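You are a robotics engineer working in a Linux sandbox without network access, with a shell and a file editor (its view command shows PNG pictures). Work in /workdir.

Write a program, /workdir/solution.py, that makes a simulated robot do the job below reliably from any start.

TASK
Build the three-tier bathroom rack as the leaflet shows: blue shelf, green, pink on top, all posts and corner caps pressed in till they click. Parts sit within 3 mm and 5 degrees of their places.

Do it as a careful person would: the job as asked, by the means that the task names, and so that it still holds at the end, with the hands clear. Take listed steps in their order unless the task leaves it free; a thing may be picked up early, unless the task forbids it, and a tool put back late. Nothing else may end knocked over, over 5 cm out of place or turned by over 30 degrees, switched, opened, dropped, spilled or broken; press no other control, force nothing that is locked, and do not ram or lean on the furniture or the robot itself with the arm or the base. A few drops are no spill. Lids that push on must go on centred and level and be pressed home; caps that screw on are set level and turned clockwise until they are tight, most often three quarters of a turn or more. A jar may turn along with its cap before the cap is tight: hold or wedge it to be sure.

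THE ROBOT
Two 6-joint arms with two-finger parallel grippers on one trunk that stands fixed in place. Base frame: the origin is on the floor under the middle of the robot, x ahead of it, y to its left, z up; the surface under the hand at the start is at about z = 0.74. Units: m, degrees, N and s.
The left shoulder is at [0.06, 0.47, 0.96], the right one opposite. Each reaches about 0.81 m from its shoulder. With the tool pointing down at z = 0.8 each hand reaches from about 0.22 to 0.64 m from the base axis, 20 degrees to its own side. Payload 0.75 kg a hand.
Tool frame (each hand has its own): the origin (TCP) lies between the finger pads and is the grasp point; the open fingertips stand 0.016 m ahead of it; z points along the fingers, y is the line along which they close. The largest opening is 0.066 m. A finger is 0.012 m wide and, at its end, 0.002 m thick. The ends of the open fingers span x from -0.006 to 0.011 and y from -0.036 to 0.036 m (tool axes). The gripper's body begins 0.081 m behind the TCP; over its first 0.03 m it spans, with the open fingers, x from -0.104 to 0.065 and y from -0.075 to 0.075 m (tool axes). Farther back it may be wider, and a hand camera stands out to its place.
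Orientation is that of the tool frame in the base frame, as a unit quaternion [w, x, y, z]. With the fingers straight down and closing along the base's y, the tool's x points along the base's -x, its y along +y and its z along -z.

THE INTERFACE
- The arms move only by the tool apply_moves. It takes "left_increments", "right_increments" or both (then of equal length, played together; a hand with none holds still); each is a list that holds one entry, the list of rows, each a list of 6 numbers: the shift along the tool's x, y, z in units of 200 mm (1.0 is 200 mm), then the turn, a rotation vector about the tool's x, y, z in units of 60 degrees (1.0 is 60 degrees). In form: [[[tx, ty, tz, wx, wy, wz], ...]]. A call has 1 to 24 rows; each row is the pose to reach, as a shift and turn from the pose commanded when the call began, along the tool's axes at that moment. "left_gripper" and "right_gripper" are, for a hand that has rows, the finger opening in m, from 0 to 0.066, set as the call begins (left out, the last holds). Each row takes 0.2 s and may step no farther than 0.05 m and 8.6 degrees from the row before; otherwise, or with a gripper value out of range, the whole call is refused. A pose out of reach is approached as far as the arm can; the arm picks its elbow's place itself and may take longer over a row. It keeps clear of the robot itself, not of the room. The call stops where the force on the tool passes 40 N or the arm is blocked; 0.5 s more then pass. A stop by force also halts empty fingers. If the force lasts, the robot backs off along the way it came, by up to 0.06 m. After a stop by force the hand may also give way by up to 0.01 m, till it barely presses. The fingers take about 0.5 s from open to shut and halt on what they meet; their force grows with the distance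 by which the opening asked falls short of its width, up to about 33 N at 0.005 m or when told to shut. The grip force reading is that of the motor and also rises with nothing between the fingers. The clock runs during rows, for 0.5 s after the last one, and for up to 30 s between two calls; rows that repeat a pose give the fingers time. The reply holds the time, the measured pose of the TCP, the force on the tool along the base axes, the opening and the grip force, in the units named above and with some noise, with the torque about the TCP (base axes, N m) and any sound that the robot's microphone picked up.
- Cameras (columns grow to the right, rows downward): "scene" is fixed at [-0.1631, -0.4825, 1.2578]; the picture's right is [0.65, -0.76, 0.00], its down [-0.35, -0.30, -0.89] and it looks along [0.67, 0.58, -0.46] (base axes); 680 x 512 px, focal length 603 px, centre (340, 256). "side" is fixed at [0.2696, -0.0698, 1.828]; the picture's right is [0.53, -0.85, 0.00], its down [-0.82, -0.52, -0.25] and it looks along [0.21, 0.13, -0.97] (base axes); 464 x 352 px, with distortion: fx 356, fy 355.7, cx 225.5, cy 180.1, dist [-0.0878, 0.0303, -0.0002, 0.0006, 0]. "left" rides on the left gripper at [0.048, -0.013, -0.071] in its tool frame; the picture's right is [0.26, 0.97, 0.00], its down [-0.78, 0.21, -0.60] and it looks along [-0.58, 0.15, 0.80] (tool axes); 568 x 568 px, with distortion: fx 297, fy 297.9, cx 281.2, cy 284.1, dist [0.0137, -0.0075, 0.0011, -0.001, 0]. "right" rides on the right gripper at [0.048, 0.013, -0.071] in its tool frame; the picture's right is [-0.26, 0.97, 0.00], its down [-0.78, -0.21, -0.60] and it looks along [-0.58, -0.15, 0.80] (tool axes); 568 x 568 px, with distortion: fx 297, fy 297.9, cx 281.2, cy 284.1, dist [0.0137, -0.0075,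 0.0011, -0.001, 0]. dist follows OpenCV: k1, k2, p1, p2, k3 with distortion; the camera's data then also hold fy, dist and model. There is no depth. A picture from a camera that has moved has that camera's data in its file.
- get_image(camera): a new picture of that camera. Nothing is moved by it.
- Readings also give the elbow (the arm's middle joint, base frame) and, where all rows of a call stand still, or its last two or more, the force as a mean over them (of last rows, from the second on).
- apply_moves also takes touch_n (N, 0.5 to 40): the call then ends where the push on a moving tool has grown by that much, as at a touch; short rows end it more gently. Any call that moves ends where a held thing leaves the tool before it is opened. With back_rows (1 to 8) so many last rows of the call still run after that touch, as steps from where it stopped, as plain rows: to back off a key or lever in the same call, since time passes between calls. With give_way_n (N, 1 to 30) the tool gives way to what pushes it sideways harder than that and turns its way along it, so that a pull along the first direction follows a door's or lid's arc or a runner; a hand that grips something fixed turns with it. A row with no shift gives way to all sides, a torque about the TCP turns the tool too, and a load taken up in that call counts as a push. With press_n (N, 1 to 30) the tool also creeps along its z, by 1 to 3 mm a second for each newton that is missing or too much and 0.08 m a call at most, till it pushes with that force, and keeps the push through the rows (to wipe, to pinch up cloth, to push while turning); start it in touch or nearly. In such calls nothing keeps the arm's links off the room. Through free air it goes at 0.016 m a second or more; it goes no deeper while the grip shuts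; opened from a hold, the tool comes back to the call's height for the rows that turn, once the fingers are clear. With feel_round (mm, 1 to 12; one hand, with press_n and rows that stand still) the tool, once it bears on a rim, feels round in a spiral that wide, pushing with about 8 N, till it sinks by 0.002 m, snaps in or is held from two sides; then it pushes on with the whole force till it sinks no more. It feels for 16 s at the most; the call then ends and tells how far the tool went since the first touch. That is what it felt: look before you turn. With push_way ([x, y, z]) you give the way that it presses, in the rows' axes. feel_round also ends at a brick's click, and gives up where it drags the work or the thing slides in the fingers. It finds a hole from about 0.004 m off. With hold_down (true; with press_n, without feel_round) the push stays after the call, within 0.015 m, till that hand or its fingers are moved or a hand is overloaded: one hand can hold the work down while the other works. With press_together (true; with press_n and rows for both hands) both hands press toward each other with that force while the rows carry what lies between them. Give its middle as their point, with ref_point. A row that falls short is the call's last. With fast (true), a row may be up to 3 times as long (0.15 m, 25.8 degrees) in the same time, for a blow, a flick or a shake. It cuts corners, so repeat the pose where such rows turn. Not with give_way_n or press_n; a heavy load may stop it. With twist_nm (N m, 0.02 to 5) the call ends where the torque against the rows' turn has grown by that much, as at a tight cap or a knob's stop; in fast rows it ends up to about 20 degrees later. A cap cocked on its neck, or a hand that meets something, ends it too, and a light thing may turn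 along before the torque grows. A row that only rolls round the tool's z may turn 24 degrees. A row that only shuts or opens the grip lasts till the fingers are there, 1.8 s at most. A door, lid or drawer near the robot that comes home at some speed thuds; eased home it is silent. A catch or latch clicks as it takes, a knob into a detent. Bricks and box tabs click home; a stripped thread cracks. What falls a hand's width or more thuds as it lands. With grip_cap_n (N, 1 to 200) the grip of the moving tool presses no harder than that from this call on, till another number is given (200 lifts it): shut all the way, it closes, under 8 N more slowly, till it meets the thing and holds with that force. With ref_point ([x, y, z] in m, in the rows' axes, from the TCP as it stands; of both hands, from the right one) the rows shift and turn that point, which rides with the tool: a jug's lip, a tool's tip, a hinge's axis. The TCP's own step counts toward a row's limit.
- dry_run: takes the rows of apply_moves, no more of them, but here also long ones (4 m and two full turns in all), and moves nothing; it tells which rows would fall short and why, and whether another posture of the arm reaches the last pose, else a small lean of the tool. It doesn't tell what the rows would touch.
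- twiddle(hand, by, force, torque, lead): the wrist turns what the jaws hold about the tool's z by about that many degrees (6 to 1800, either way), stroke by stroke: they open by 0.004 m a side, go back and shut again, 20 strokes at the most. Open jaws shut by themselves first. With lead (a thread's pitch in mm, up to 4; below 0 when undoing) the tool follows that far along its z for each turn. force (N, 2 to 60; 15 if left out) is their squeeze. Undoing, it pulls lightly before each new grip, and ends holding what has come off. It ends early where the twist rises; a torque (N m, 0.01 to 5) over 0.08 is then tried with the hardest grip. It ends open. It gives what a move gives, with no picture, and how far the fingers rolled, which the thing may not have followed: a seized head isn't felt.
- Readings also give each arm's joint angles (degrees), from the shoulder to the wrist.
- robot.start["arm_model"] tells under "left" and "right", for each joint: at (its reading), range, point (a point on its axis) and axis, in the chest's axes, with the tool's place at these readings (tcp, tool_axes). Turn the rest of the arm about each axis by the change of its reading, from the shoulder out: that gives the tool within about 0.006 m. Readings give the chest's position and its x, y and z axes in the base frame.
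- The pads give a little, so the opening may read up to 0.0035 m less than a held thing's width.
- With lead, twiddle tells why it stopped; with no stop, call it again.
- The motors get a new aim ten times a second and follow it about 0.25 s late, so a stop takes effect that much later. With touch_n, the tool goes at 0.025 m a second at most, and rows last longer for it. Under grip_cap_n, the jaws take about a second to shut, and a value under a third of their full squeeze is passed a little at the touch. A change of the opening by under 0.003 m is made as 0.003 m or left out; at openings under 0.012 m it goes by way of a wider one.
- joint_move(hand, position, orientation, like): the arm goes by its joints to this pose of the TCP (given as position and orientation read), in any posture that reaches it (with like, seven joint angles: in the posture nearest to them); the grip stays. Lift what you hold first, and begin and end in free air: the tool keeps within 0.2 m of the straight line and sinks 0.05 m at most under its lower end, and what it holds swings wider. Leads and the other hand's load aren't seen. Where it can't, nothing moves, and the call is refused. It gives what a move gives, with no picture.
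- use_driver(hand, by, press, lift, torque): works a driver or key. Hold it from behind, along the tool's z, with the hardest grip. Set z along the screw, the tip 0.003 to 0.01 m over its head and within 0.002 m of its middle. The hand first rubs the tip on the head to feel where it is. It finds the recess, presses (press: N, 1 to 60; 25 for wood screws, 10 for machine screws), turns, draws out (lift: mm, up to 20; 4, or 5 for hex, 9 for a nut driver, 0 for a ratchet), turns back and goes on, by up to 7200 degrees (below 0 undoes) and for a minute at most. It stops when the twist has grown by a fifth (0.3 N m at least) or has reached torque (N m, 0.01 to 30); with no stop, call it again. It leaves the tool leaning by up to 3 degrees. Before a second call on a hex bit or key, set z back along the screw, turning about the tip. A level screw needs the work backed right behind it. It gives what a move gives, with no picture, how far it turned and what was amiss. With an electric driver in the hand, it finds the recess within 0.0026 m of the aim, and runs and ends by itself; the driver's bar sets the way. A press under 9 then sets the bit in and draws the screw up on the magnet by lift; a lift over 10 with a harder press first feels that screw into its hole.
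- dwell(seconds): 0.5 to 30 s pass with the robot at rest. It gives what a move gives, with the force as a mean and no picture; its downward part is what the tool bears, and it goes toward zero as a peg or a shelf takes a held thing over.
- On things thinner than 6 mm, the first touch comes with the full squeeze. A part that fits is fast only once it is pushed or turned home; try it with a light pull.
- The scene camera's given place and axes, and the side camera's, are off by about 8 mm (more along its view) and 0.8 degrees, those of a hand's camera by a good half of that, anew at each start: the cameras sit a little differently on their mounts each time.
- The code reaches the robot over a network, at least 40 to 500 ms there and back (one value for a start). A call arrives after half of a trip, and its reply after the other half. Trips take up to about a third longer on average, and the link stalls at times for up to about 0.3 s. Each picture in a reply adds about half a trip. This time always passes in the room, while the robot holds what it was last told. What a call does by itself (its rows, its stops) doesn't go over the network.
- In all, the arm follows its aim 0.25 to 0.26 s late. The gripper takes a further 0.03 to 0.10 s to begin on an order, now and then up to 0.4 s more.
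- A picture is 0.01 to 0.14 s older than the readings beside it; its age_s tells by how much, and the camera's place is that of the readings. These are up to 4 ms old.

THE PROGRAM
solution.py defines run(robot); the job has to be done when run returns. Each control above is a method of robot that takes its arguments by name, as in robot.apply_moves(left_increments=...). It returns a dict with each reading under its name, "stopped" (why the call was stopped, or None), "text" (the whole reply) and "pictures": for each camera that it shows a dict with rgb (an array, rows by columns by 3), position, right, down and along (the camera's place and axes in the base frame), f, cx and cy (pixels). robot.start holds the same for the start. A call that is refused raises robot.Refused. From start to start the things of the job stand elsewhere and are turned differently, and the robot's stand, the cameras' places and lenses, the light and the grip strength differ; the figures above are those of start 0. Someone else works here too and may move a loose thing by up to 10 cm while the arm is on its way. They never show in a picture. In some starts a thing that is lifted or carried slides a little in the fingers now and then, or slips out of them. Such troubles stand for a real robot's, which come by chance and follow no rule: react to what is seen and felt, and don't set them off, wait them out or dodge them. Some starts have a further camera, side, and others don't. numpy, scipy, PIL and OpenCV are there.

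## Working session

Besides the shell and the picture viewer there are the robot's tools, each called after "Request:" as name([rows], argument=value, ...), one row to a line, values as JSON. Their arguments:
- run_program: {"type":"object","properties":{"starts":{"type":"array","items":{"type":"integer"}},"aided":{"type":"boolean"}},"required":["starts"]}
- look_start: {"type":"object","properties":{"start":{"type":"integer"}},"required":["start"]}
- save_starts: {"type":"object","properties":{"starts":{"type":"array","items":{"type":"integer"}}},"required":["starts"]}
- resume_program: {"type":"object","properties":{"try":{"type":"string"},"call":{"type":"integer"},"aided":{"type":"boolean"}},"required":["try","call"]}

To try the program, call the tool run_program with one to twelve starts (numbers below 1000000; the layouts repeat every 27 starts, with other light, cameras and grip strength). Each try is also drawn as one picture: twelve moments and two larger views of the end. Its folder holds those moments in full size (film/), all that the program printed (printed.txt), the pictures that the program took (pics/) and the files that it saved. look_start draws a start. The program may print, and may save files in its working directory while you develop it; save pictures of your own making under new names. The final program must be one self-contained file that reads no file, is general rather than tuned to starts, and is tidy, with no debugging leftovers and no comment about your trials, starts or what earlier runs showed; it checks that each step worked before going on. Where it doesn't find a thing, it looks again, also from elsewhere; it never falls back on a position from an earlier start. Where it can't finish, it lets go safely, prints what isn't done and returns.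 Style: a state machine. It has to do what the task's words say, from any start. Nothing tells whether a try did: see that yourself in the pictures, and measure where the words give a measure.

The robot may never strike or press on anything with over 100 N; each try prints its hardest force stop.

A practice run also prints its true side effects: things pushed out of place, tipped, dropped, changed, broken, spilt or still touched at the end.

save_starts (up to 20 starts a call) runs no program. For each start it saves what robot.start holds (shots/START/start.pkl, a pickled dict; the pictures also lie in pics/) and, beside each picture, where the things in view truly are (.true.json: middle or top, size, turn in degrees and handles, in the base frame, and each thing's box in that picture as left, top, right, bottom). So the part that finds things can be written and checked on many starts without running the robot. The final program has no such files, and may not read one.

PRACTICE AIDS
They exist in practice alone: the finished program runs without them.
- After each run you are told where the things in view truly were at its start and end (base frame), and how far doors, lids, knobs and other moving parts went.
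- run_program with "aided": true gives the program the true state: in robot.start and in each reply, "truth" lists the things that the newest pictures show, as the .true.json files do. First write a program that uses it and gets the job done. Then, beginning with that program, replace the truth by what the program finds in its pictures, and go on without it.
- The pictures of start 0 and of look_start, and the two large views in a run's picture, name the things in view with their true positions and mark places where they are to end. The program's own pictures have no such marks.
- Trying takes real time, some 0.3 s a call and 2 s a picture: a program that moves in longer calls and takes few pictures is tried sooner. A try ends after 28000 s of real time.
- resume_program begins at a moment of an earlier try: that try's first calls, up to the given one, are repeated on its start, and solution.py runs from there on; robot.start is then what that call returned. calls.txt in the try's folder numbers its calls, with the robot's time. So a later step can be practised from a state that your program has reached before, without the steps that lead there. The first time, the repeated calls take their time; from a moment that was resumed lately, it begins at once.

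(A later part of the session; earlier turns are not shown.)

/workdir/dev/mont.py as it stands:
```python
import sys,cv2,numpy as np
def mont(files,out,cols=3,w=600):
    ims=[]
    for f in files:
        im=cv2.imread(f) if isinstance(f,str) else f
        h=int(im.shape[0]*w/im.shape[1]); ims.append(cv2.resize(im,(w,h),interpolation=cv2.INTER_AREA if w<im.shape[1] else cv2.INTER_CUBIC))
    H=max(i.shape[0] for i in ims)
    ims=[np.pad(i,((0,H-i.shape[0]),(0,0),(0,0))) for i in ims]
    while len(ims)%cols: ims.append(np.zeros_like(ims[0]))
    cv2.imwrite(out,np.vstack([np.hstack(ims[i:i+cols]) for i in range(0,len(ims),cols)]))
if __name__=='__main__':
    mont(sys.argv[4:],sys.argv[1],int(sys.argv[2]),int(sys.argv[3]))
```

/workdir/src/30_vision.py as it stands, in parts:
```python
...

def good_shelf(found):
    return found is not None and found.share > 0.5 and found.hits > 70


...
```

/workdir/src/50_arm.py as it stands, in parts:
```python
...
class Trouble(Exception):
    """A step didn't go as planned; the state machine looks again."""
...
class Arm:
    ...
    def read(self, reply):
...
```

```bash
cd /workdir && cat src/60_space.py src/65_grips.py src/70_scene.py
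```

```text
# -------------------------------------------------------------- free space
# An obstacle is a cloud of balls: rows of x, y, z and radius.

ROBOT_FRONT = 0.16
BODY_MARGIN = 4 * MM        # the hand's body keeps this much farther off than its fingers


def balls(points, radius):
    points = np.reshape(points, (-1, 3))
    return np.c_[points, np.full(len(points), radius)]


def beads(a, b, spacing):
    return np.linspace(a, b, int(norm(np.subtract(b, a)) / spacing) + 2)


def lattice(low, high, spacing):
    """Points that fill a box."""
    ticks = [np.unique(np.linspace(a, b, int((b - a) / spacing) + 2)) for a, b in zip(low, high)]
    return np.stack(np.meshgrid(*ticks), -1).reshape(-1, 3)


def outline(half, height, spacing):
    corners = np.array([[1, 1, 0], [-1, 1, 0], [-1, -1, 0], [1, -1, 0]]) * [*half, 0] + Z * height
    return np.vstack([beads(a, b, spacing) for a, b in zip(corners, np.roll(corners, 1, 0))])


def shelf_cloud(T):
    half = SHELF_HALF - 2 * MM
    points = [outline(half, -2 * MM, 0.006), outline(half, -0.018, 0.01), outline(half, -0.032, 0.01),
              lattice([*-half, -0.032], [*half, -0.032], 0.03)]
    return np.vstack([balls(carry(T, np.vstack(points)), 2 * MM), balls(carry(T, HOLES - 0.008 * Z), 0.011)])


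def pin_cloud(kind, T):
    body = beads(0.004 * Z, (kind.body - 0.006) * Z, 0.007)
    pegs = np.array([-0.009, kind.top - 0.005])[:, None] * Z
    return np.vstack([balls(carry(T, body), kind.radius), balls(carry(T, pegs), 6 * MM)])


def stand_cloud(T):
    half = STAND_HALF - 2 * MM
    points = [outline(half, -2 * MM, 0.005), lattice([*-half, -2 * MM], [*half, -2 * MM], 0.012)]
    return balls(carry(T, np.vstack(points)), 2 * MM)


def arm_cloud(arm, q):
    points, T = arm.chain.frames(arm.bent(q))[0], arm.pose_at(q)
    boxes = hand_boxes(arm.opening)
    return np.vstack([
        balls(beads(points[1], points[2], 0.03), 0.06), balls(beads(points[2], points[3], 0.02), 0.04),
        balls(carry(T, np.vstack([lattice(*box, 0.008) for box in boxes[:12]])), 0.0),
        balls(carry(T, np.vstack([lattice(*box, 0.022) for box in boxes[12:]])), 3 * MM)])


@dataclass
class Load:
    """What a hand holds: a pin's kind or a shelf's colour, and its pose in the tool."""
    what: object
    grasp: np.ndarray

    @property
    def box(self):
        if self.what in COLOURS:
            return np.array([[[*-SHELF_HALF, -SHELF_HEIGHT[self.what]], [*SHELF_HALF, 0]]])
        r = self.what.radius
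        return np.array([[[-r, -r, -PEG], [r, r, self.what.top]]])

    @property
    def held_at(self):
        """How high up a pin the pads hold it."""
        return carry(inverse(self.grasp), (PAD, 0, FINGERTIP - 6 * MM))[2]

    def cloud(self, T):
        return shelf_cloud(T) if self.what in COLOURS else pin_cloud(self.what, T)


class Space:
    """The room that an arm has among obstacles, with a given opening and load."""

    def __init__(self, arm, obstacles, opening=None, load=None):
        self.arm, self.load = arm, load
        self.cloud = np.vstack([np.zeros((0, 4)), *obstacles])
        self.boxes = hand_boxes(arm.opening if opening is None else opening)
        self.fingers, self.body = box_corners(self.boxes[:FINGER_BOXES]), box_corners(self.boxes[FINGER_BOXES:])

    def clearance(self, q, low_work=0.0):
        """The least gap round the arm; low_work lets the fingers that much nearer the table."""
        points, _, T = self.arm.chain.frames(self.arm.bent(q))
        T = shifted(T, self.arm.errors[18:])
        body, tips = carry(T, self.body), carry(T, self.fingers)
        P, radii = carry(inverse(T), self.cloud[:, :3]), self.cloud[:, 3]
        gaps = [0.08, body[:, 2].min() - TABLE - BODY_MARGIN, body[:, 0].min() - ROBOT_FRONT]
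        near = (np.abs(P + 0.1 * Z) - radii[:, None] < [0.19, 0.15, 0.2]).all(1)
        if near.any():
            distances = box_distances(P[near], self.boxes) - radii[near, None]
            gaps += [distances[:, :FINGER_BOXES].min(), distances[:, FINGER_BOXES:].min() - BODY_MARGIN]
        if self.load is not None:
            tips = np.vstack([tips, carry(T @ self.load.grasp, box_corners(self.load.box))])
            gaps.append((box_distances(carry(inverse(self.load.grasp), P), self.load.box)[:, 0] - radii).min(initial=1))
        fore = points[3] - points[2]
        offsets = self.cloud[:, :3] - points[2]
        offsets -= np.clip(offsets @ fore / (fore @ fore), 0, 1)[:, None] * fore
        gaps.append((np.linalg.norm(offsets, axis=1) - radii).min(initial=1) - 0.04)
        return min(*gaps, tips[:, 2].min() - TABLE + low_work)

    def passable(self, a, b, margins):
        """Whether the joints may go straight from a to b, keeping these gaps at the two ends."""
        count = int(np.abs(b - a) @ [0.6, 0.6, 0.5, 0.25, 0.25, 0.15] / 0.025) + 2
        for t in np.linspace(0, 1, count + 1)[1:-1]:
            if self.clearance(a + (b - a) * t) < min(margins[0] + t * count * 0.004,
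                                                     margins[1] + (1 - t) * count * 0.004, self.margin):
                return False
        return True

    @property
    def margin(self):
        return 0.02 if self.arm.calibrated else 0.05

    def raised(self, q, lift):
        """The same tool axes, higher up, and drawn in if the reach needs it."""
        T = self.arm.pose_at(q)
        for inward in (0, 0.03, 0.06, 0.1, 0.15, 0.2):
            higher = self.arm.solve(shifted(T, lift * Z - inward * level(q[0])))
            if higher is not None and np.abs(higher - q).max() < 100 * DEG:
                return higher
        return q

    def route(self, goal):
        """Joint angles to pass on the way to a goal, or None."""
        start = self.arm.q
        ends = [min(self.clearance(q), self.margin) - 0.006 for q in (start, goal)]
        lifts = ((0, 0), (0.08, 0), (0, 0.08), (0.08, 0.08), (0.16, 0.08), (0.08, 0.16), (0.16, 0.16),
                 (0.26, 0.16), (0.16, 0.26), (0.26, 0.26), (0.34, 0.34))
        for middle, (up, down) in product((False, True), lifts):
            a, b = self.raised(start, up) if up else start, self.raised(goal, down) if down else goal
            stops = [a] * bool(up) + [b] * bool(down)
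            if middle:
                tucked = [np.r_[q[0], -20 * DEG, 95 * DEG, 0, 90 * DEG, q[5]] for q in (a, b)]
                stops[bool(up):bool(up)] = tucked
            path = [start, *stops, goal]
            margins = [ends[0]] + [self.margin] * len(stops) + [ends[1]]
            if all(self.passable(*path[k:k + 2], margins[k:k + 2]) for k in range(len(path) - 1)):
                return path[1:]
        return None


# ------------------------------------------------------------------- grips

STANDOFF = 0.055        # a hand takes its last look from this far back


@dataclass
class Grip:
    """One way to hold a part."""
    grasp: np.ndarray       # the part's pose in the tool
    width: float
    opening: float
    cost: float


def backed(T, distance):
    return shifted(T, -distance * T[:3, 2])


def grasp_at(axes, point, depth):
    """A part's pose in a tool with these axes, whose fingertips pass this point of it by depth."""
    return inverse(pose(axes, point - axes @ (PAD, 0, FINGERTIP - depth)))


def top_grips(kind, leans=(0,), peg=False):
    """Grips from a pin's end: of its top, or of a cap's peg."""
    height, depth, width = ((-8 * MM, 5.5 * MM, 12 * MM) if peg else (8 * MM, 5.5 * MM, 22 * MM) if kind is CAP
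                            else (55 * MM, 11 * MM, 18 * MM))
    return [Grip(grasp_at(aimed(spin * DEG, lean * DEG + np.pi * peg, roll), height * Z, depth),
                 width, width + 16 * MM, (lean / 25) ** 2)
            for lean in leans for spin in range(0, 360, 15) for roll in (0, np.pi)[:1 + bool(lean)]]


def side_grips(kind, height, width, skews=(0,), play=14 * MM):
    """Grips of a lying pin, whose x points down; skews turn the hand from square to the pin."""
    grips = []
    for askew, spin, lean, roll in product(skews, range(-24, 25, 8), range(-54, 55, 6), (0, np.pi)):
        opening = width + play - abs(spin) / 6 * MM
        axes = turn(X * askew * DEG) @ aimed(spin * DEG, (90 + lean) * DEG, roll)
        corner = 4.8 * MM * abs(axes[0, 0]) + (opening / 2 + 2 * MM) * abs(axes[0, 1])
        depth = min((kind.radius - 1.0 * MM - corner) / axes[0, 2], kind.radius - 2.5 * MM)
        if depth > 3.5 * MM:
            cost = (spin / 20) ** 2 + (lean / 30) ** 2 + (wrapped(askew, 90) / 20) ** 2
            grips.append(Grip(grasp_at(axes, height * Z, depth), width, opening, cost))
    return grips


PEG_GRIPS = side_grips(CAP, -10.5 * MM, 12 * MM)
HEAD_GRIPS = side_grips(CAP, 6 * MM, 22 * MM, play=12 * MM)
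ROUGH_GRIPS = (side_grips(CAP, 6 * MM, 23 * MM, (0, -12, 12, -24, 24, -36, 36), 10 * MM)
               + side_grips(CAP, 2 * MM, 32 * MM, (90, 78, 102, 66, 114), 10 * MM))


def wall_grips():
    """Grips of a shelf by one of its walls."""
    grips = []
    for side, slip, lean, roll in product(range(4), (0, -0.02, 0.02, -0.04, 0.04), (0, -12, 12, -24, 24), (0, np.pi)):
        outward, along = level(side * np.pi / 2), level((side + 1) * np.pi / 2)
        point = outward * (SHELF_HALF[side % 2] - SHELF_WALL / 2) + along * slip - 0.012 * Z
        if side % 2 or abs(slip) < 0.03:
            grips.append(Grip(grasp_at(aimed(heading(along), lean * DEG, roll), point, 0.012), SHELF_WALL, 0.024,
                              0.4 * (1 - side % 2) + (slip / 0.025) ** 2 + (lean / 15) ** 2))
    return grips


WALL_GRIPS = wall_grips()
STAND_GRIPS = top_grips(POST, (0, 9, 18, 27, 36, 45))


def strain(arm, q):
    """A cost for a posture near the joints' limits, or far from where the arm is."""
    room = np.minimum(q - arm.chain.low, arm.chain.high - q)
    return 0.5 * np.exp(-room / (5 * DEG)).sum() + 0.06 * np.abs(q - arm.q).sum() + 0.1 * q[3] ** 2


def best_grip(arm, obstacles, part, grips, further=lambda grip: 0.0):
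    """The best of these grips that the arm can reach for a part at this pose, with its cost.

    further gives what it costs to go on with a grip, or None if that can't be done.
    """
    options = []
    for grip in grips:
        tool = part @ inverse(grip.grasp)
        q = arm.solve(tool)
        if q is not None:
            options.append((grip.cost + strain(arm, q), grip, tool, q))
    best, spaces = (np.inf, None), {}
    for cost, grip, tool, q in sorted(options, key=lambda option: option[0]):
        if cost >= best[0]:
            break
        way = [q] + [arm.solve(backed(tool, back)) for back in (0.015, STANDOFF)]
        if any(q is None for q in way) or np.abs(np.diff(way, axis=0)).max() > 50 * DEG:
            continue
        if grip.opening not in spaces:
            spaces[grip.opening] = Space(arm, obstacles, grip.opening)
        room = min(spaces[grip.opening].clearance(q, low_work=0.02) for q in way)
        extra = further(grip) if room > 0 else None
        if extra is not None:
            best = min(best, (cost + extra + 3 * np.exp(-room / (4 * MM)), grip), key=lambda option: option[0])
    return best
# --------------------------------------------------------------- the scene

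@dataclass(eq=False)
class Pin:
    """A loose post or cap. If it lies, its x points down."""
    kind: PinKind
    pose: np.ndarray

    @property
    def upright(self):
        return abs(self.pose[2, 2]) > 0.7

    @property
    def middle(self):
        return carry(self.pose, (self.kind.top - PEG) / 2 * Z)


class Scene:
    """Where things were last seen, and how far the rack has got."""

    def __init__(self):
        self.shelves = {}       # those that stand on the table; the blue one carries the rack
        self.pins = []
        self.stand = None
        self.keep_out = []
        self.tiers = 1
        self.seated = set()     # tier and corner of each pin in the rack

    def tier_pose(self, tier):
        return shifted(self.shelves['blue'], tier * TIER * Z)

    def seat(self, tier, corner):
        return self.tier_pose(tier) @ pose(None, HOLES[corner])

    def rack_pins(self):
        return [Pin(TIER_PINS[tier], self.seat(tier, corner)) for tier, corner in sorted(self.seated)]

    def obstacles(self, without=None):
        """Clouds of everything but one loose pin or shelf."""
        clouds = list(self.keep_out)
        clouds += [shelf_cloud(T) for colour, T in self.shelves.items() if colour != without]
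        clouds += [shelf_cloud(self.tier_pose(tier)) for tier in range(1, self.tiers)]
        clouds += [pin_cloud(pin.kind, pin.pose) for pin in self.pins + self.rack_pins() if pin is not without]
        return clouds + ([] if self.stand is None else [stand_cloud(self.stand)])

    def note_tier(self, tier, T):
        self.shelves['blue'] = flat_pose(T[0, 3], T[1, 3], TABLE + SHELF_HEIGHT['blue'], heading(T[:3, 0]))
```

```bash
cd /workdir && cat src/75_hands.py dev/exp.py dev/lib.py
```

```text
# ------------------------------------------------------- what the hands do

HANDOVER_GRIPS = {'post': top_grips(POST), 'head': top_grips(CAP), 'peg': top_grips(CAP, peg=True)}


def sight_pin(shots, kind, expected, prior, reaches=(12, 8, 5, 3, 2, 2)):
    return fit(shots, pin_marks(kind), expected, prior, reaches)


def spread_in(T, shift, spin):
    """A belief in pose T, given in mm and degrees along its own axes."""
    return belief(np.array(shift) * MM, np.array(spin) * DEG, T[:3, :3])


class Hands:
    """The two arms' skills. Each checks its own result and raises Trouble if it is amiss."""

    def __init__(self, robot, scene):
        self.scene = scene
        self.left, self.right = Arm(robot, 'left'), Arm(robot, 'right')

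    def other(self, arm):
        return self.right if arm is self.left else self.left

    def other_cloud(self, arm):
        other = self.other(arm)
        held = [] if other.load is None else [other.load.cloud(other.pose @ other.load.grasp)]
        return np.vstack([arm_cloud(other, other.q)] + held)

    # Travel

    def travel(self, arm, q, opening=None):
        """Go to a posture round all that is known. False if there is no way."""
        widest = max(arm.opening, opening or 0)
        if Space(arm, [self.other_cloud(arm)], widest, arm.load).clearance(q, low_work=1) < 0.018:
            return False
        route = Space(arm, self.scene.obstacles() + [self.other_cloud(arm)], widest, arm.load).route(q)
        if route is not None:
            arm.swing(*route, opening=opening)
        return route is not None

    def park(self, arm):
        rest = arm.chain.shoulder + (0.27, -0.1 * np.sign(arm.chain.shoulder[1]) * (arm is self.right), 0.15)
        axes = aimed(arm.azimuth(rest), 0, np.clip(arm.q[5], -90 * DEG, 90 * DEG))
        if not self.travel(arm, arm.solve(pose(axes, rest))):
            raise Trouble(f'the {arm.side} arm finds no way to its rest')

    def go(self, arm, T, opening=None):
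        """Go to a tool pose, sending the other arm away if it is in the way."""
        q = arm.solve(T)
        if q is None:
            raise Trouble(f'out of the {arm.side} arm\'s reach')
        if not self.travel(arm, q, opening):
            self.park(self.other(arm))
            if not self.travel(arm, q, opening):
                raise Trouble(f'the {arm.side} arm finds no way')

    # Gripping

    def close_on(self, arm, tool, grip, what):
        """Come in along the fingers, shut them, and feel whether the part is between them."""
        arm.slide(backed(tool, 4 * MM))
        arm.settle(backed(tool, 2 * MM), (PAD, 0, FINGERTIP), (0.8 * MM, 1.2 * MM, 1.8 * MM), twist=1.5 * DEG)
        if norm(gap(tool, arm.pose)[:3]) > 6 * MM:
            raise Trouble(f'something is in the way of the {arm.side} hand')
        arm.slide(tool, touching=True)
        if not grip.width - 5 * MM < arm.grip(0) < grip.width + 3 * MM:
            width = arm.opening
            arm.grip(grip.opening)
            arm.slide(backed(tool, STANDOFF))
            raise Trouble(f'the {arm.side} hand shut to {width / MM:.1f} mm on a {what}')

    def let_go(self, arm, play=12 * MM, back=0.045):
        """Open a little and draw back along the fingers."""
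        arm.load = None
        arm.grip(arm.opening + play)
        for distance in (back, back / 2):
            if arm.line_to(backed(arm.pose, distance), 0.01) is not None:
                return arm.slide(backed(arm.pose, distance))

    def gauge_pin(self, arm, shot):
        """Measure how the pin sits in the fingers."""
        kind, grasp = arm.load.what, arm.load.grasp
        prior = belief((2 * MM, 0.5 * MM, 2 * MM), (0.6 * DEG, 4 * DEG, 0.6 * DEG), shot.tool[:3, :3])
        found = sight_pin([shot], kind, shot.tool @ grasp, prior, (10, 7, 5, 3, 2, 2))
        DEBUG('gauge', shot, kind, found, shot.tool @ grasp)
        if found.share < 0.4:
            raise Trouble(f'the {kind.name} is not seen in the {arm.side} hand')
        arm.load.grasp = inverse(shot.tool) @ found.pose

    def pick_pin(self, arm, pin, grips):
        """Take a loose post or cap, after a close look at it."""
        for _ in range(4):
            _, grip = best_grip(arm, self.scene.obstacles(pin), pin.pose, grips)
            if grip is None:
                raise Trouble(f'the {arm.side} hand has no grip on a {pin.kind.name}')
            hover = backed(pin.pose @ inverse(grip.grasp), STANDOFF)
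            way = gap(hover, arm.pose)
            if norm(way[:3]) < 8 * MM and norm(way[3:]) < 7 * DEG and abs(arm.opening - grip.opening) < 4 * MM:
                break
            self.go(arm, hover, grip.opening)
            shot = arm.look()
            prior = (spread_in(pin.pose, (8, 8, 2), (1.5, 1.5, 0.1)) if pin.upright
                     else spread_in(pin.pose, (2, 8, 8), (15, 1.5, 0.1)))
            found = sight_pin([shot], pin.kind, pin.pose, prior)
            DEBUG('pick', shot, pin.kind, found, pin.pose)
            if found.share < 0.45:
                raise Trouble(f'the {pin.kind.name} is not where it was')
            pin.pose = found.pose
        else:
            raise Trouble(f'the {pin.kind.name} keeps shifting')
        self.close_on(arm, pin.pose @ inverse(grip.grasp), grip, pin.kind.name)
        self.scene.pins.remove(pin)
        arm.load = Load(pin.kind, inverse(arm.pose) @ pin.pose)
        arm.slide(shifted(arm.pose, 0.03 * Z), 0.008)
        self.gauge_pin(arm, arm.look())
        return grip

    # From hand to hand

    def plan_handover(self, giver, grips):
        """A posture of the giver from which the other hand can take the pin, and that grip."""
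        taker, side = self.other(giver), np.sign(giver.chain.shoulder[1])
        random, options = np.random.default_rng(0), []
        for _ in range(2500):
            place = random.uniform((0.32, -0.2, 0.93), (0.52, 0.2, 1.15))
            azimuth, tilt, roll = random.uniform((10, 20, -180), (110, 100, 180)) * DEG
            tool, grip = pose(aimed(side * azimuth, tilt, roll), place), grips[random.integers(len(grips))]
            q_take = taker.solve(tool)
            q_give = None if q_take is None else giver.solve(tool @ grip.grasp @ inverse(giver.load.grasp))
            if q_give is not None:
                sight = unit(tool[:3, :3] @ (0.07 * Z - taker.mount[:3, 3]))
                cost = strain(taker, q_take) + strain(giver, q_give) + 2 * sight[2] + 3 * place[2]
                options.append((cost, q_give, tool, grip))
        obstacles, best = self.scene.obstacles(), (np.inf, None, None)
        for cost, q_give, tool, grip in sorted(options, key=lambda option: option[0]):
            if cost >= best[0]:
                break
            way = [taker.solve(backed(tool, back)) for back in (0, STANDOFF)]
            away = giver.solve(backed(giver.pose_at(q_give), 0.045))
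            if way[1] is None or away is None or np.abs([way[1] - way[0], away - q_give]).max() > 30 * DEG:
                continue
            room = min([Space(taker, obstacles, grip.opening).clearance(q) for q in way]
                       + [Space(giver, obstacles, None, giver.load).clearance(q) for q in (q_give, away)])
            between = Space(taker, [arm_cloud(giver, q_give)], grip.opening).clearance(way[0])
            if room > 0.022 and between > 1 * MM:
                best = min(best, (cost + 2 * np.exp(-between / (3 * MM)), q_give, grip), key=lambda b: b[0])
        if best[1] is None:
            raise Trouble('no way to pass the part from hand to hand')
        return best[1:]

    def hand_over(self, giver):
        """The other hand takes the pin by its free end."""
        taker, load = self.other(giver), giver.load
        if load.what is POST:
            if load.held_at > POST.body / 2:
                load.grasp = load.grasp @ POST_ENDS_SWAPPED
            grips = HANDOVER_GRIPS['post']
        else:
            grips = HANDOVER_GRIPS['peg' if load.held_at > 0 else 'head']
        q, grip = self.plan_handover(giver, grips)
        print('handover', q / DEG, giver.pose_at(q)[:3, 3], taker.solve(giver.pose_at(q) @ load.grasp @ inverse(grip.grasp)) / DEG)
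        self.go(giver, giver.pose_at(q))
        pin = giver.pose @ load.grasp
        self.go(taker, backed(pin @ inverse(grip.grasp), STANDOFF), grip.opening)
        giver.grip(0)
        pin, shot = giver.pose @ load.grasp, taker.look()
        found = sight_pin([shot], load.what, pin, spread_in(pin, 3, (2, 2, 0.1)))
        DEBUG('take', shot, load.what, found, pin)
        if found.share < 0.35:
            raise Trouble(f'the {taker.side} hand does not see the {load.what.name} that it is to take')
        self.close_on(taker, found.pose @ inverse(grip.grasp), grip, load.what.name)
        taker.load = Load(load.what, inverse(taker.pose) @ found.pose)
        self.let_go(giver)

    # Building

    def sight_tier(self, shot, tier):
        """The pose of the rack's top shelf."""
        expected, load = self.scene.tier_pose(tier), shot.arm.load
        pins = self.scene.rack_pins() + ([] if load is None else [Pin(load.what, shot.tool @ load.grasp)])
        view = shot.without([carry(pin.pose, piece) for pin in pins if pin.pose[2, 3] > expected[2, 3] - 0.01
                             for piece in pin.kind.pieces[1:]])
        found = refine_shelf(view, COLOURS[tier], expected, spread_in(expected, (10, 10, 3), (1, 1, 3)))
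        DEBUG('tier', view, COLOURS[tier], found, expected)
        if not good_shelf(found):
            raise Trouble('the rack is not where it was')
        self.scene.note_tier(tier, found.pose)
        return found.pose

    def pose_over(self, seat, grasp, centre):
        """The tool pose that brings a held pin to a seat, with the camera facing the shelf."""
        arm, options = self.left, []
        space = Space(arm, self.scene.obstacles())
        for spin in np.arange(24) * np.pi / 12:
            tool = seat @ pose(turn(Z * spin)) @ inverse(grasp)
            way = [arm.solve(shifted(tool, lift * Z)) for lift in (-0.005, 0.045)]
            if way[0] is not None and way[1] is not None and space.clearance(way[1]) > 0.01:
                eye = shifted(tool, 0.04 * Z) @ arm.mount
                off_view = angle_between(eye[:3, 2] - 0.2 * eye[:3, 1], centre - eye[:3, 3])
                options.append((strain(arm, way[0]) + strain(arm, way[1]) + 3 * off_view ** 2 - 2 * tool[2, 2] ** 2, tool))
        if not options:
            raise Trouble('a corner of the rack is out of reach')
        return min(options, key=lambda option: option[0])[1]

    def seat_pin(self, tier, corner):
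        """Put the left hand's pin into a corner and let go. True if it has clicked."""
        arm, scene = self.left, self.scene
        tool = self.pose_over(scene.seat(tier, corner), arm.load.grasp, scene.tier_pose(tier)[:3, 3])
        self.go(arm, shifted(tool, 0.04 * Z))
        for offset in ((0, 0), (0, 0), (1.5, 0), (-1.5, 0), (0, 1.5), (0, -1.5)):
            shot = arm.look()
            self.gauge_pin(arm, shot)
            shelf, grasp = self.sight_tier(shot, tier), arm.load.grasp
            seat = pose(frame_along(shelf[:3, 2], (shot.tool @ grasp)[:3, 0]),
                        carry(shelf, HOLES[corner] + np.r_[offset, 0] * MM))
            tool, tip = seat @ inverse(grasp), carry(grasp, -PEG * Z)
            if self.feel_in(tool, tip, PEG):
                break
            arm.slide(shifted(tool, 0.04 * Z))
        else:
            raise Trouble(f'the {arm.load.what.name} does not find its hole')
        clicked = arm.press(tip, 20, 5 * MM)
        scene.seated.add((tier, corner))
        self.let_go(arm)
        return clicked

    def feel_in(self, tool, point, depth, twist=1.0 * DEG):
        """Lower the left hand's load over the last bit of a plug fit. False if it sits on the rim."""
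        arm = self.left
        above = shifted(tool, (depth + 4 * MM) * Z)
        arm.slide(above)
        m = arm.settle(above, point, axes=np.eye(3), twist=twist)
        for lift, leeway in ((depth - 8 * MM, 5 * MM), (0, 6 * MM)):
            arm.slide(shifted(tool, lift * Z), 0.004, touching=True)
            print('  feel_in', round(m, 2), lift, (carry(arm.pose, point) - carry(tool, point)) / MM, arm.force)
            if (carry(arm.pose, point) - carry(tool, point))[2] > lift + leeway:
                return False
        return True

    def press_home(self, tier, corner, height, opening):
        """Press with the fingertips on a corner of the rack, this high above a shelf. True if it clicks."""
        arm, scene = self.left, self.scene
        grasp = grasp_at(DOWN, height * Z, 0)
        tool = self.pose_over(scene.seat(tier, corner), grasp, scene.tier_pose(tier)[:3, 3])
        self.go(arm, shifted(tool, 0.04 * Z), opening)
        shelf = self.sight_tier(arm.look(), tier)
        tip = np.array([PAD, 0, FINGERTIP])
        tool = shifted(tool, carry(shelf, HOLES[corner] + height * Z) - carry(tool, tip))
        arm.slide(shifted(tool, 6 * MM * Z))
        arm.settle(shifted(tool, 6 * MM * Z), tip)
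        arm.slide(tool, 0.004, touching=True)
        clicked = arm.press(tip, 32, 8 * MM)
        arm.slide(shifted(tool, 0.03 * Z))
        return clicked

    # Shelves

    def gauge_shelf(self, arm, shot):
        """Measure how the shelf sits in the fingers."""
        colour, expected = arm.load.what, shot.tool @ arm.load.grasp
        found = refine_shelf(shot, colour, expected, belief(4 * MM, 3 * DEG))
        DEBUG('held', shot, colour, found, expected)
        if not good_shelf(found):
            raise Trouble(f'the {colour} shelf is not seen in the hand')
        arm.load.grasp = inverse(shot.tool) @ found.pose

    def shelf_goal(self, grasp, place, heights):
        """Cost and tool pose for holding a shelf at a place, either way round, and this far above it."""
        arm, options = self.left, []
        for half_turn in (0, np.pi):
            tool = place @ pose(turn(Z * half_turn)) @ inverse(grasp)
            way = [arm.solve(shifted(tool, lift * Z)) for lift in heights]
            if all(q is not None for q in way):
                options.append((max(strain(arm, q) for q in way), tool))
        return min(options, key=lambda option: option[0], default=(None, None))

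    def pick_shelf(self, colour, place):
        """Take a shelf by a wall, so that it can be set down at this place."""
        arm, scene = self.left, self.scene
        for _ in range(4):
            shelf = scene.shelves[colour]
            _, grip = best_grip(arm, scene.obstacles(colour), shelf, WALL_GRIPS,
                                lambda grip: self.shelf_goal(grip.grasp, place, (-0.005, 0.05))[0])
            if grip is None:
                raise Trouble(f'no grip on the {colour} shelf')
            hover = backed(shelf @ inverse(grip.grasp), STANDOFF)
            way = gap(hover, arm.pose)
            if norm(way[:3]) < 8 * MM and norm(way[3:]) < 5 * DEG:
                break
            self.go(arm, hover, grip.opening)
            shot = arm.look()
            found = refine_shelf(shot, colour, shelf, spread_in(shelf, (10, 10, 3), (1, 1, 3)))
            DEBUG('shelf', shot, colour, found, shelf)
            if not good_shelf(found):
                raise Trouble(f'the {colour} shelf is not where it was')
            scene.shelves[colour] = found.pose
        else:
            raise Trouble(f'the {colour} shelf keeps shifting')
        self.close_on(arm, shelf @ inverse(grip.grasp), grip, 'shelf')
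        arm.load = Load(colour, inverse(arm.pose) @ scene.shelves.pop(colour))
        arm.slide(shifted(arm.pose, 0.03 * Z), 0.008)
        self.gauge_shelf(arm, arm.look())

    def set_shelf_down(self, place):
        arm, colour = self.left, self.left.load.what
        _, tool = self.shelf_goal(arm.load.grasp, place, (0, 0.04))
        self.go(arm, shifted(tool, 0.04 * Z))
        self.gauge_shelf(arm, arm.look())
        _, tool = self.shelf_goal(arm.load.grasp, place, (0, 0.04))
        arm.slide(shifted(tool, -3 * MM * Z), 0.008, touching=True)
        self.scene.shelves[colour] = tool @ arm.load.grasp
        self.let_go(arm, 18 * MM)

    def seat_shelf(self):
        """Lower the held shelf on to the four posts and let go."""
        arm, scene = self.left, self.scene
        place = scene.tier_pose(scene.tiers)
        _, tool = self.shelf_goal(arm.load.grasp, place, (0, 0.04))
        self.go(arm, shifted(tool, 0.04 * Z))
        self.gauge_shelf(arm, arm.look())
        _, tool = self.shelf_goal(arm.load.grasp, place, (0, 0.04))
        if not self.feel_in(tool, arm.load.grasp[:3, 3], PEG, 0.35 * DEG):
            arm.slide(shifted(tool, 0.04 * Z))
            raise Trouble('the shelf does not find the posts')
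        scene.tiers += 1
        self.let_go(arm, 18 * MM)


from lib import *
import lib
LOG=[]
class Spy:
    """logs every call"""
    def __init__(s,robot): s.r=robot;s.start=robot.start;s.Refused=robot.Refused;LOG.append(robot.start);s.n=0;s.truth=robot.start.get('truth');s.quiet=False
    def __getattr__(s,k):
        f=getattr(s.r,k)
        def g(**a):
            r=f(**a);s.n+=1;LOG.append(r)
            if r.get('truth'):s.truth=r['truth']
            if k!='get_image' and 'time_s' in r:
                h='right' if 'right_increments' in a or a.get('hand')=='right' else 'left'
                extra=[l for l in r['text'].split('\n') if not l.startswith(('right_','left_','chest','time_s','left joints','right joints'))]
                if extra or not s.quiet: print('   #',s.n,h[0],'t',r['time_s'],'rows',len(a.get(h+'_increments',[[]])[0]),'p',np.array(r[h+'_position'])*1000,'F',r[h+'_contact_force'],'w',r[h+'_grip_width'],r[h+'_grip_force'],{x:y for x,y in a.items() if 'incr' not in x} or '',extra or '')
            return r
        return g
def save(): pickle.dump(LOG,open('log.pkl','wb'))
def pr(T): return f'{T[:3,3]*1000} z{T[:3,2].round(3)} yaw {heading(T[:3,0])/DEG:.2f}'
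def travel(arm,q,obst):
    r=Space(arm,obst,load=arm.load).route(q)
    if r is None: print('NO ROUTE');r=[q]
    arm.swing(*r)
def calibrate(A,shelves,n=12):
    cal=Calibration(list(A.values()));rng=np.random.default_rng(1)
    for h,arm in A.items():
        other=A['left' if h=='right' else 'right']
        other.swing(other.solve(pose(aimed(0),other.chain.shoulder+[.3,0,.14])))
        obst=[arm_cloud(other,other.q),balls(lattice([.7,-.3,.75],[.7,.5,1.05],.03),.01),balls(lattice([.3,-.4,.84],[.7,.7,.84],.04),.01)]
        for k in range(n):
            for i in range(3000):
                c=COLOURS[k%3] if h=='left' else 'blue';d=rng.uniform(.14,.28 if h=='left' else .4);p=shelves[c][:3,3]
                R=aimed(arm.azimuth(p)+rng.uniform(-50,50)*DEG,rng.uniform(-25,50)*DEG,rng.uniform(-130,130)*DEG)
                q=arm.solve(pose(R,p-R@[-.12*d,0,d]))
                if q is not None and Space(arm,obst).clearance(q)>.05:break
            travel(arm,q,obst);s=arm.look()
            for c in COLOURS:
                f=find_shelf(s,c,TABLE+SHELF_HEIGHT[c])
                if f:cal.add(s,c,f);shelves[c]=f.pose
            if k>=3:cal.solve()
        arm.calibrated=True
        print(h,cal.solve(),len(cal.views),arm.errors/np.r_[[DEG]*12,[MM]*3,[DEG]*3,[MM]*3])
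    for p,v in zip(cal.places,cal.views): shelves[v[4]]=flat_pose(p[0],p[1],TABLE+SHELF_HEIGHT[v[4]],p[2])
    return cal
def setup(robot,name):
    f=f'/workdir/v/cal_{name}.pkl';A={h:Arm(robot,h) for h in('left','right')}
    tr=robot.start['truth'];shelves={c:flat_pose(*t['centre'][:2],TABLE+SHELF_HEIGHT[c],t['yaw']*DEG) for c in COLOURS for t in tr if t['name']==c+' shelf'}
    if os.path.exists(f):
        E,shelves=pickle.load(open(f,'rb'))
        for h in A:A[h].errors=E[h];A[h].calibrated=True
    else:
        robot.quiet=True;calibrate(A,shelves);robot.quiet=False;pickle.dump(({h:A[h].errors for h in A},shelves),open(f,'wb'))
    return A['left'],A['right'],shelves
def snap(shot,name,*uvs):
    im=canvas(shot,2)
    for uv,c in zip(uvs,((0,255,255),(0,0,255),(255,0,255))):dots(im,uv,2,c)
    cv2.imwrite(name+'.jpg',im)
def snap_pin(shot,name,kind,T):
    P,_=silhouette(shot,inverse(shot.eye)@T,kind.pieces,3);snap(shot,name,shot.pixels(carry(T,P)))

CNT=[0]
def DEBUG(tag,shot,what,found,expected):
    CNT[0]+=1;g=gap(found.pose,expected)/np.repeat([MM,DEG],3);R=shot.tool[:3,:3]
    print(f'  [{CNT[0]}] {tag} {getattr(what,"name",what)} share {found.share:.2f} hits {found.hits:.0f} moved(tool) {R.T@g[:3]} {R.T@g[3:]} in tool {(inverse(shot.tool)@found.pose)[:3,3]/MM}')
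    def uv(T):
        if isinstance(what,str):return shot.pixels(carry(T,SHELF_EDGES[0]))
        return shot.pixels(carry(T,silhouette(shot,inverse(shot.eye)@T,what.pieces,3)[0]))
    im=canvas(shot,2);dots(im,uv(expected),2,(0,0,255),2);dots(im,uv(found.pose),2,(0,255,255),3);outline_free(im,shot,2)
    cv2.putText(im,f'{CNT[0]} {tag}',(10,40),0,1.2,(255,255,255),2);cv2.imwrite(f'd{CNT[0]:03d}_{tag}.jpg',im,[1,85])
    pickle.dump(dict(tag=tag,rgb=np.float16(shot.rgb),eye=shot.eye,tool=shot.tool,focal=shot.focal,centre=shot.centre,dist=shot.dist,free=np.packbits(shot.free),what=getattr(what,'name',what),found=found.pose,expected=expected,side=shot.arm.side,opening=shot.opening),open(f'd{CNT[0]:03d}.pkl','wb'))
lib.DEBUG=DEBUG
def truth_scene(robot,shelves):
    from lay import truth
    sc=Scene();sc.shelves=shelves
    for t in robot.start['truth']:
        c=np.array(t['centre']);n=t['name'];yaw=t['yaw']*DEG
        if n=='post stand':sc.stand=flat_pose(*c[:2],STAND_TOP,yaw)
        elif n=='rack post':sc.pins.append(Pin(POST,pose(None,[*c[:2],STAND_TOP])))
        elif n=='corner cap':sc.pins.append(Pin(CAP,pose(frame_along(level(yaw),-Z),c-level(yaw)*.002)))
    sc.keep_out=[balls(lattice([.72,-.3,.75],[.72,.5,1.05],.03),.01)]
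    return sc
import glob,pickle,time,sys,os
def load(g,upto='99'):
    src=''.join(open(f).read() for f in sorted(glob.glob('/workdir/src/*.py')) if os.path.basename(f)[:2]<=upto)
    open('/tmp/_all_%d.py'%os.getuid(),'w').write(src)
    exec(compile(src,'/tmp/_all_%d.py'%os.getuid(),'exec'),g)
load(globals())
np.set_printoptions(precision=2,suppress=True,linewidth=220)
def canvas(shot,s=1): return cv2.resize((255*np.clip(shot.rgb[...,::-1]/220,0,1)**.75).astype(np.uint8),None,fx=s,fy=s,interpolation=cv2.INTER_CUBIC)
def dots(im,uv,s=1,col=(0,255,255),r=3):
    for u in uv:
        if np.abs(u).max()<2000: cv2.circle(im,tuple(np.rint(((u+.5)*s-.5)*4).astype(int)),r,col,-1,cv2.LINE_AA,2)
    return im
def outline_free(im,shot,s=1):
    c,_=cv2.findContours(cv2.resize(shot.free.astype(np.uint8),None,fx=s,fy=s),cv2.RETR_LIST,cv2.CHAIN_APPROX_NONE);cv2.drawContours(im,c,-1,(0,0,255),1);return im
class Fake:
    def __init__(s,start): s.start=start
def replay_shot(arm,pic,opening=.066):
    arm.q=arm.chain.backward(camera_pose(pic)@inverse(arm.given_mount));arm.opening=opening;return Shot(arm,pic)
from mont import mont
```

View /workdir/runs/014_start4/d002_held.jpg

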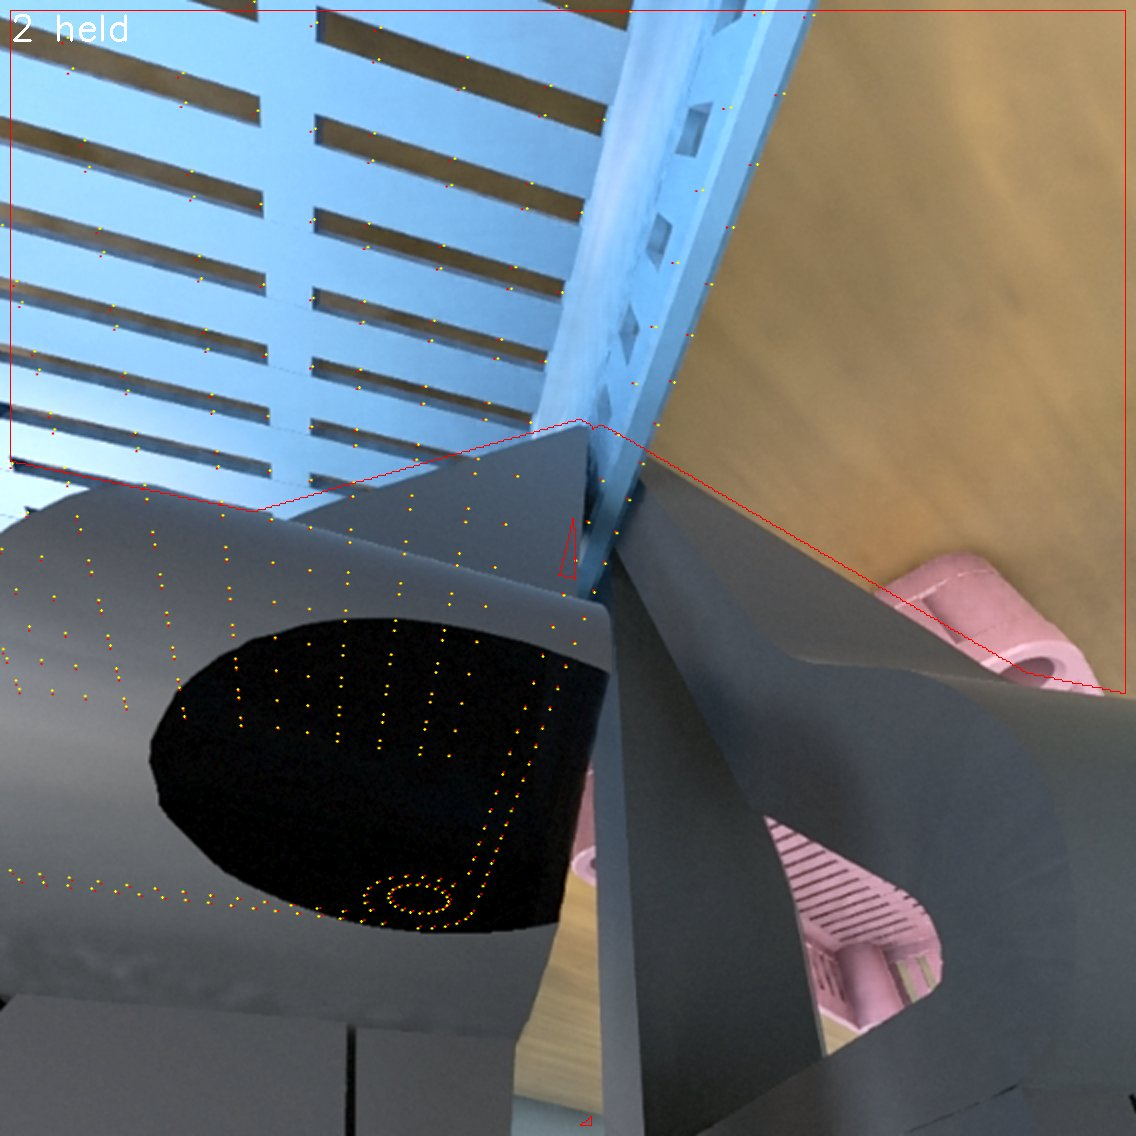

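```bash
cd /workdir && python3 - <<'E'
import re
p='src/30_vision.py';s=open(p).read()
s=s.replace("""def good_shelf(found):
    return found is not None and found.share > 0.5 and found.hits > 70""","""def good_shelf(found, hits=70):
    return found is not None and found.share > 0.5 and found.hits > hits""")
open(p,'w').write(s)
p='src/75_hands.py';s=open(p).read()
s=s.replace("""        if not good_shelf(found):
            raise Trouble(f'the {colour} shelf is not seen in the hand')""","""        if not good_shelf(found, 25):
            raise Trouble(f'the {colour} shelf is not seen in the hand')""")
open(p,'w').write(s)
E
```

```text
(no output)
```

Request:
run_program(starts=[4], aided=true)

```text
start 4: the program crashed; ended at 3 s after 2 calls; force stops 0; side effects: none; picture: runs/015_start4/film.png
truly, at the start (base frame, m): blue shelf middle [0.563, 0.258, 0.761], turned 27.0 degrees; green shelf middle [0.364, 0.536, 0.757], turned 100.0 degrees; pink shelf middle [0.576, 0.52, 0.757], turned 84.0 degrees; rack post middle [0.514, 0.103, 0.795], turned 87.0 degrees; rack post middle [0.511, 0.051, 0.795], turned 87.0 degrees; rack post middle [0.508, -0.001, 0.795], turned 87.0 degrees; rack post middle [0.506, -0.053, 0.795], turned 87.0 degrees; rack post middle [0.456, 0.106, 0.795], turned 87.0 degrees; rack post middle [0.453, 0.054, 0.795], turned 87.0 degrees; rack post middle [0.451, 0.002, 0.795], turned 87.0 degrees; rack post middle [0.448, -0.05, 0.795], turned 87.0 degrees; corner cap middle [0.525, -0.123, 0.751], turned -154.0 degrees; corner cap middle [0.345, -0.007, 0.751], turned -92.0 degrees; corner cap middle [0.62, 0.092, 0.751], turned -26.0 degrees; corner cap middle [0.341, 0.182, 0.751], turned -161.0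 degrees; post stand middle [0.452, 0.028, 0.751], turned -93.0 degrees
truly, at the end (base frame, m): blue shelf middle [0.498, 0.245, 0.761], turned 27.0 degrees; green shelf middle [0.364, 0.536, 0.757], turned 100.0 degrees; pink shelf middle [0.576, 0.52, 0.757], turned 84.0 degrees; rack post middle [0.514, 0.103, 0.795], turned 87.0 degrees; rack post middle [0.511, 0.051, 0.795], turned 87.0 degrees; rack post middle [0.508, -0.001, 0.795], turned 87.0 degrees; rack post middle [0.506, -0.053, 0.795], turned 87.0 degrees; rack post middle [0.456, 0.106, 0.795], turned 87.0 degrees; rack post middle [0.453, 0.054, 0.795], turned 87.0 degrees; rack post middle [0.451, 0.002, 0.795], turned 87.0 degrees; rack post middle [0.448, -0.05, 0.795], turned 87.0 degrees; corner cap middle [0.525, -0.123, 0.751], turned -154.0 degrees; corner cap middle [0.345, -0.007, 0.751], turned -92.0 degrees; corner cap middle [0.62, 0.092, 0.751], turned -26.0 degrees; corner cap middle [0.341, 0.182, 0.751], turned -161.0 degrees; leaflet middle [0.812, 0.249, 0.873], turned -92.0 degrees
12
  [1] shelf blue share 0.12 hits 32 moved(tool) [-0.87 -0.7  -0.62] [1.27 0.17 0.04] in tool [  3.93 -69.35  42.  ]
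Traceback (most recent call last):
  File "solution.py", line 9, in run
    H.pick_shelf('blue',site);H.set_shelf_down(site);print('call',robot.n)
    ~~~~~~~~~~~~^^^^^^^^^^^^^
  File "/tmp/_all_1000.py", line 1533, in pick_shelf
    raise Trouble(f'the {colour} shelf is not where it was')
lib.Trouble: the blue shelf is not where it was
```

Request:
run_program(starts=[4], aided=true)

```text
start 4: the program crashed; ended at 10 s after 7 calls; force stops 0; side effects: none; picture: runs/016_start4/film.png
truly, at the start (base frame, m): blue shelf middle [0.563, 0.258, 0.761], turned 27.0 degrees; green shelf middle [0.364, 0.536, 0.757], turned 100.0 degrees; pink shelf middle [0.576, 0.52, 0.757], turned 84.0 degrees; rack post middle [0.514, 0.103, 0.795], turned 87.0 degrees; rack post middle [0.511, 0.051, 0.795], turned 87.0 degrees; rack post middle [0.508, -0.001, 0.795], turned 87.0 degrees; rack post middle [0.506, -0.053, 0.795], turned 87.0 degrees; rack post middle [0.456, 0.106, 0.795], turned 87.0 degrees; rack post middle [0.453, 0.054, 0.795], turned 87.0 degrees; rack post middle [0.451, 0.002, 0.795], turned 87.0 degrees; rack post middle [0.448, -0.05, 0.795], turned 87.0 degrees; corner cap middle [0.525, -0.123, 0.751], turned -154.0 degrees; corner cap middle [0.345, -0.007, 0.751], turned -92.0 degrees; corner cap middle [0.62, 0.092, 0.751], turned -26.0 degrees; corner cap middle [0.341, 0.182, 0.751], turned -161.0 degrees; post stand middle [0.452, 0.028, 0.751], turned -93.0 degrees
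truly, at the end (base frame, m): blue shelf middle [0.561, 0.26, 0.761], turned 27.0 degrees; green shelf middle [0.364, 0.536, 0.757], turned 100.0 degrees; pink shelf middle [0.576, 0.52, 0.757], turned 84.0 degrees; rack post middle [0.514, 0.103, 0.795], turned 87.0 degrees; rack post middle [0.511, 0.051, 0.795], turned 87.0 degrees; rack post middle [0.508, -0.001, 0.795], turned 87.0 degrees; rack post middle [0.506, -0.053, 0.795], turned 87.0 degrees; rack post middle [0.456, 0.106, 0.795], turned 87.0 degrees; rack post middle [0.453, 0.054, 0.795], turned 87.0 degrees; rack post middle [0.451, 0.002, 0.795], turned 87.0 degrees; rack post middle [0.448, -0.05, 0.795], turned 87.0 degrees; corner cap middle [0.525, -0.123, 0.751], turned -154.0 degrees; corner cap middle [0.345, -0.007, 0.751], turned -92.0 degrees; corner cap middle [0.62, 0.092, 0.751], turned -26.0 degrees; corner cap middle [0.341, 0.182, 0.751], turned -161.0 degrees; leaflet middle [0.812, 0.249, 0.873], turned -92.0 degrees
12
  [1] shelf blue share 0.78 hits 202 moved(tool) [-0.24 -0.09 -0.05] [0.   0.06 0.  ] in tool [  2.34 -70.52  42.25]
   # 7 l t 9.9 rows 5 p [532.3 323.9 799.6] F [-7.8, 1.6, -0.4] w 0.0 22.4  ['stopped in row 5 (left hand): the held thing left the tool; the commanded pose is now the measured one']
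Traceback (most recent call last):
  File "solution.py", line 9, in run
    H.pick_shelf('blue',site);H.set_shelf_down(site);print('call',robot.n)
    ~~~~~~~~~~~~^^^^^^^^^^^^^
  File "/tmp/_all_1000.py", line 1539, in pick_shelf
    arm.slide(shifted(arm.pose, 0.03 * Z), 0.008)
    ~~~~~~~~~^^^^^^^^^^^^^^^^^^^^^^^^^^^^^^^^^^^^
  File "/tmp/_all_1000.py", line 835, in slide
    self.follow(path, touching)
    ~~~~~~~~~~~^^^^^^^^^^^^^^^^
  File "/tmp/_all_1000.py", line 794, in follow
    self.play(commands + commands[-1:], opening)
    ~~~~~~~~~^^^^^^^^^^^^^^^^^^^^^^^^^^^^^^^^^^^
  File "/tmp/_all_1000.py", line 780, in play
    self.send([back @ self.chain.forward(q) for q in chunk], opening)
    ~~~~~~~~~^^^^^^^^^^^^^^^^^^^^^^^^^^^^^^^^^^^^^^^^^^^^^^^^^^^^^^^^
  File "/tmp/_all_1000.py", line 768, in send
    raise Trouble(f"the {self.side} arm was stopped: {reply['stopped'] or 'out of reach'}")
lib.Trouble: the left arm was stopped: stopped in row 5 (left hand): the held thing left the tool; the commanded pose is now the measured one
```

```bash
cd /workdir && cat runs/014_start4/calls.txt | cut -c1-300; echo; cat runs/016_start4/calls.txt | cut -c1-300; cat runs/014_start4/printed.txt | head -20
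```

```text
1 2.5 s apply_moves
2 2.7 s get_image
3 4.4 s apply_moves
4 5.4 s apply_moves
5 6.3 s apply_moves
6 7.7 s apply_moves
7 9.3 s apply_moves
8 9.4 s get_image

1 2.5 s apply_moves
2 2.7 s get_image
3 4.3 s apply_moves
4 5.3 s apply_moves
5 6.3 s apply_moves
6 7.7 s apply_moves
7 9.9 s apply_moves
12
  [1] shelf blue share 0.78 hits 202 moved(tool) [-0.24 -0.09 -0.05] [0.   0.06 0.  ] in tool [  2.34 -70.52  42.25]
  [2] held blue share 0.63 hits 64 moved(tool) [0.64 0.14 0.07] [-0.56  0.    0.37] in tool [  5.06 -68.31  -7.91]
Traceback (most recent call last):
  File "solution.py", line 9, in run
    H.pick_shelf('blue',site);H.set_shelf_down(site);print('call',robot.n)
    ~~~~~~~~~~~~^^^^^^^^^^^^^
  File "/tmp/_all_1000.py", line 1540, in pick_shelf
    self.gauge_shelf(arm, arm.look())
    ~~~~~~~~~~~~~~~~^^^^^^^^^^^^^^^^^
  File "/tmp/_all_1000.py", line 1502, in gauge_shelf
    raise Trouble(f'the {colour} shelf is not seen in the hand')
lib.Trouble: the blue shelf is not seen in the hand
```

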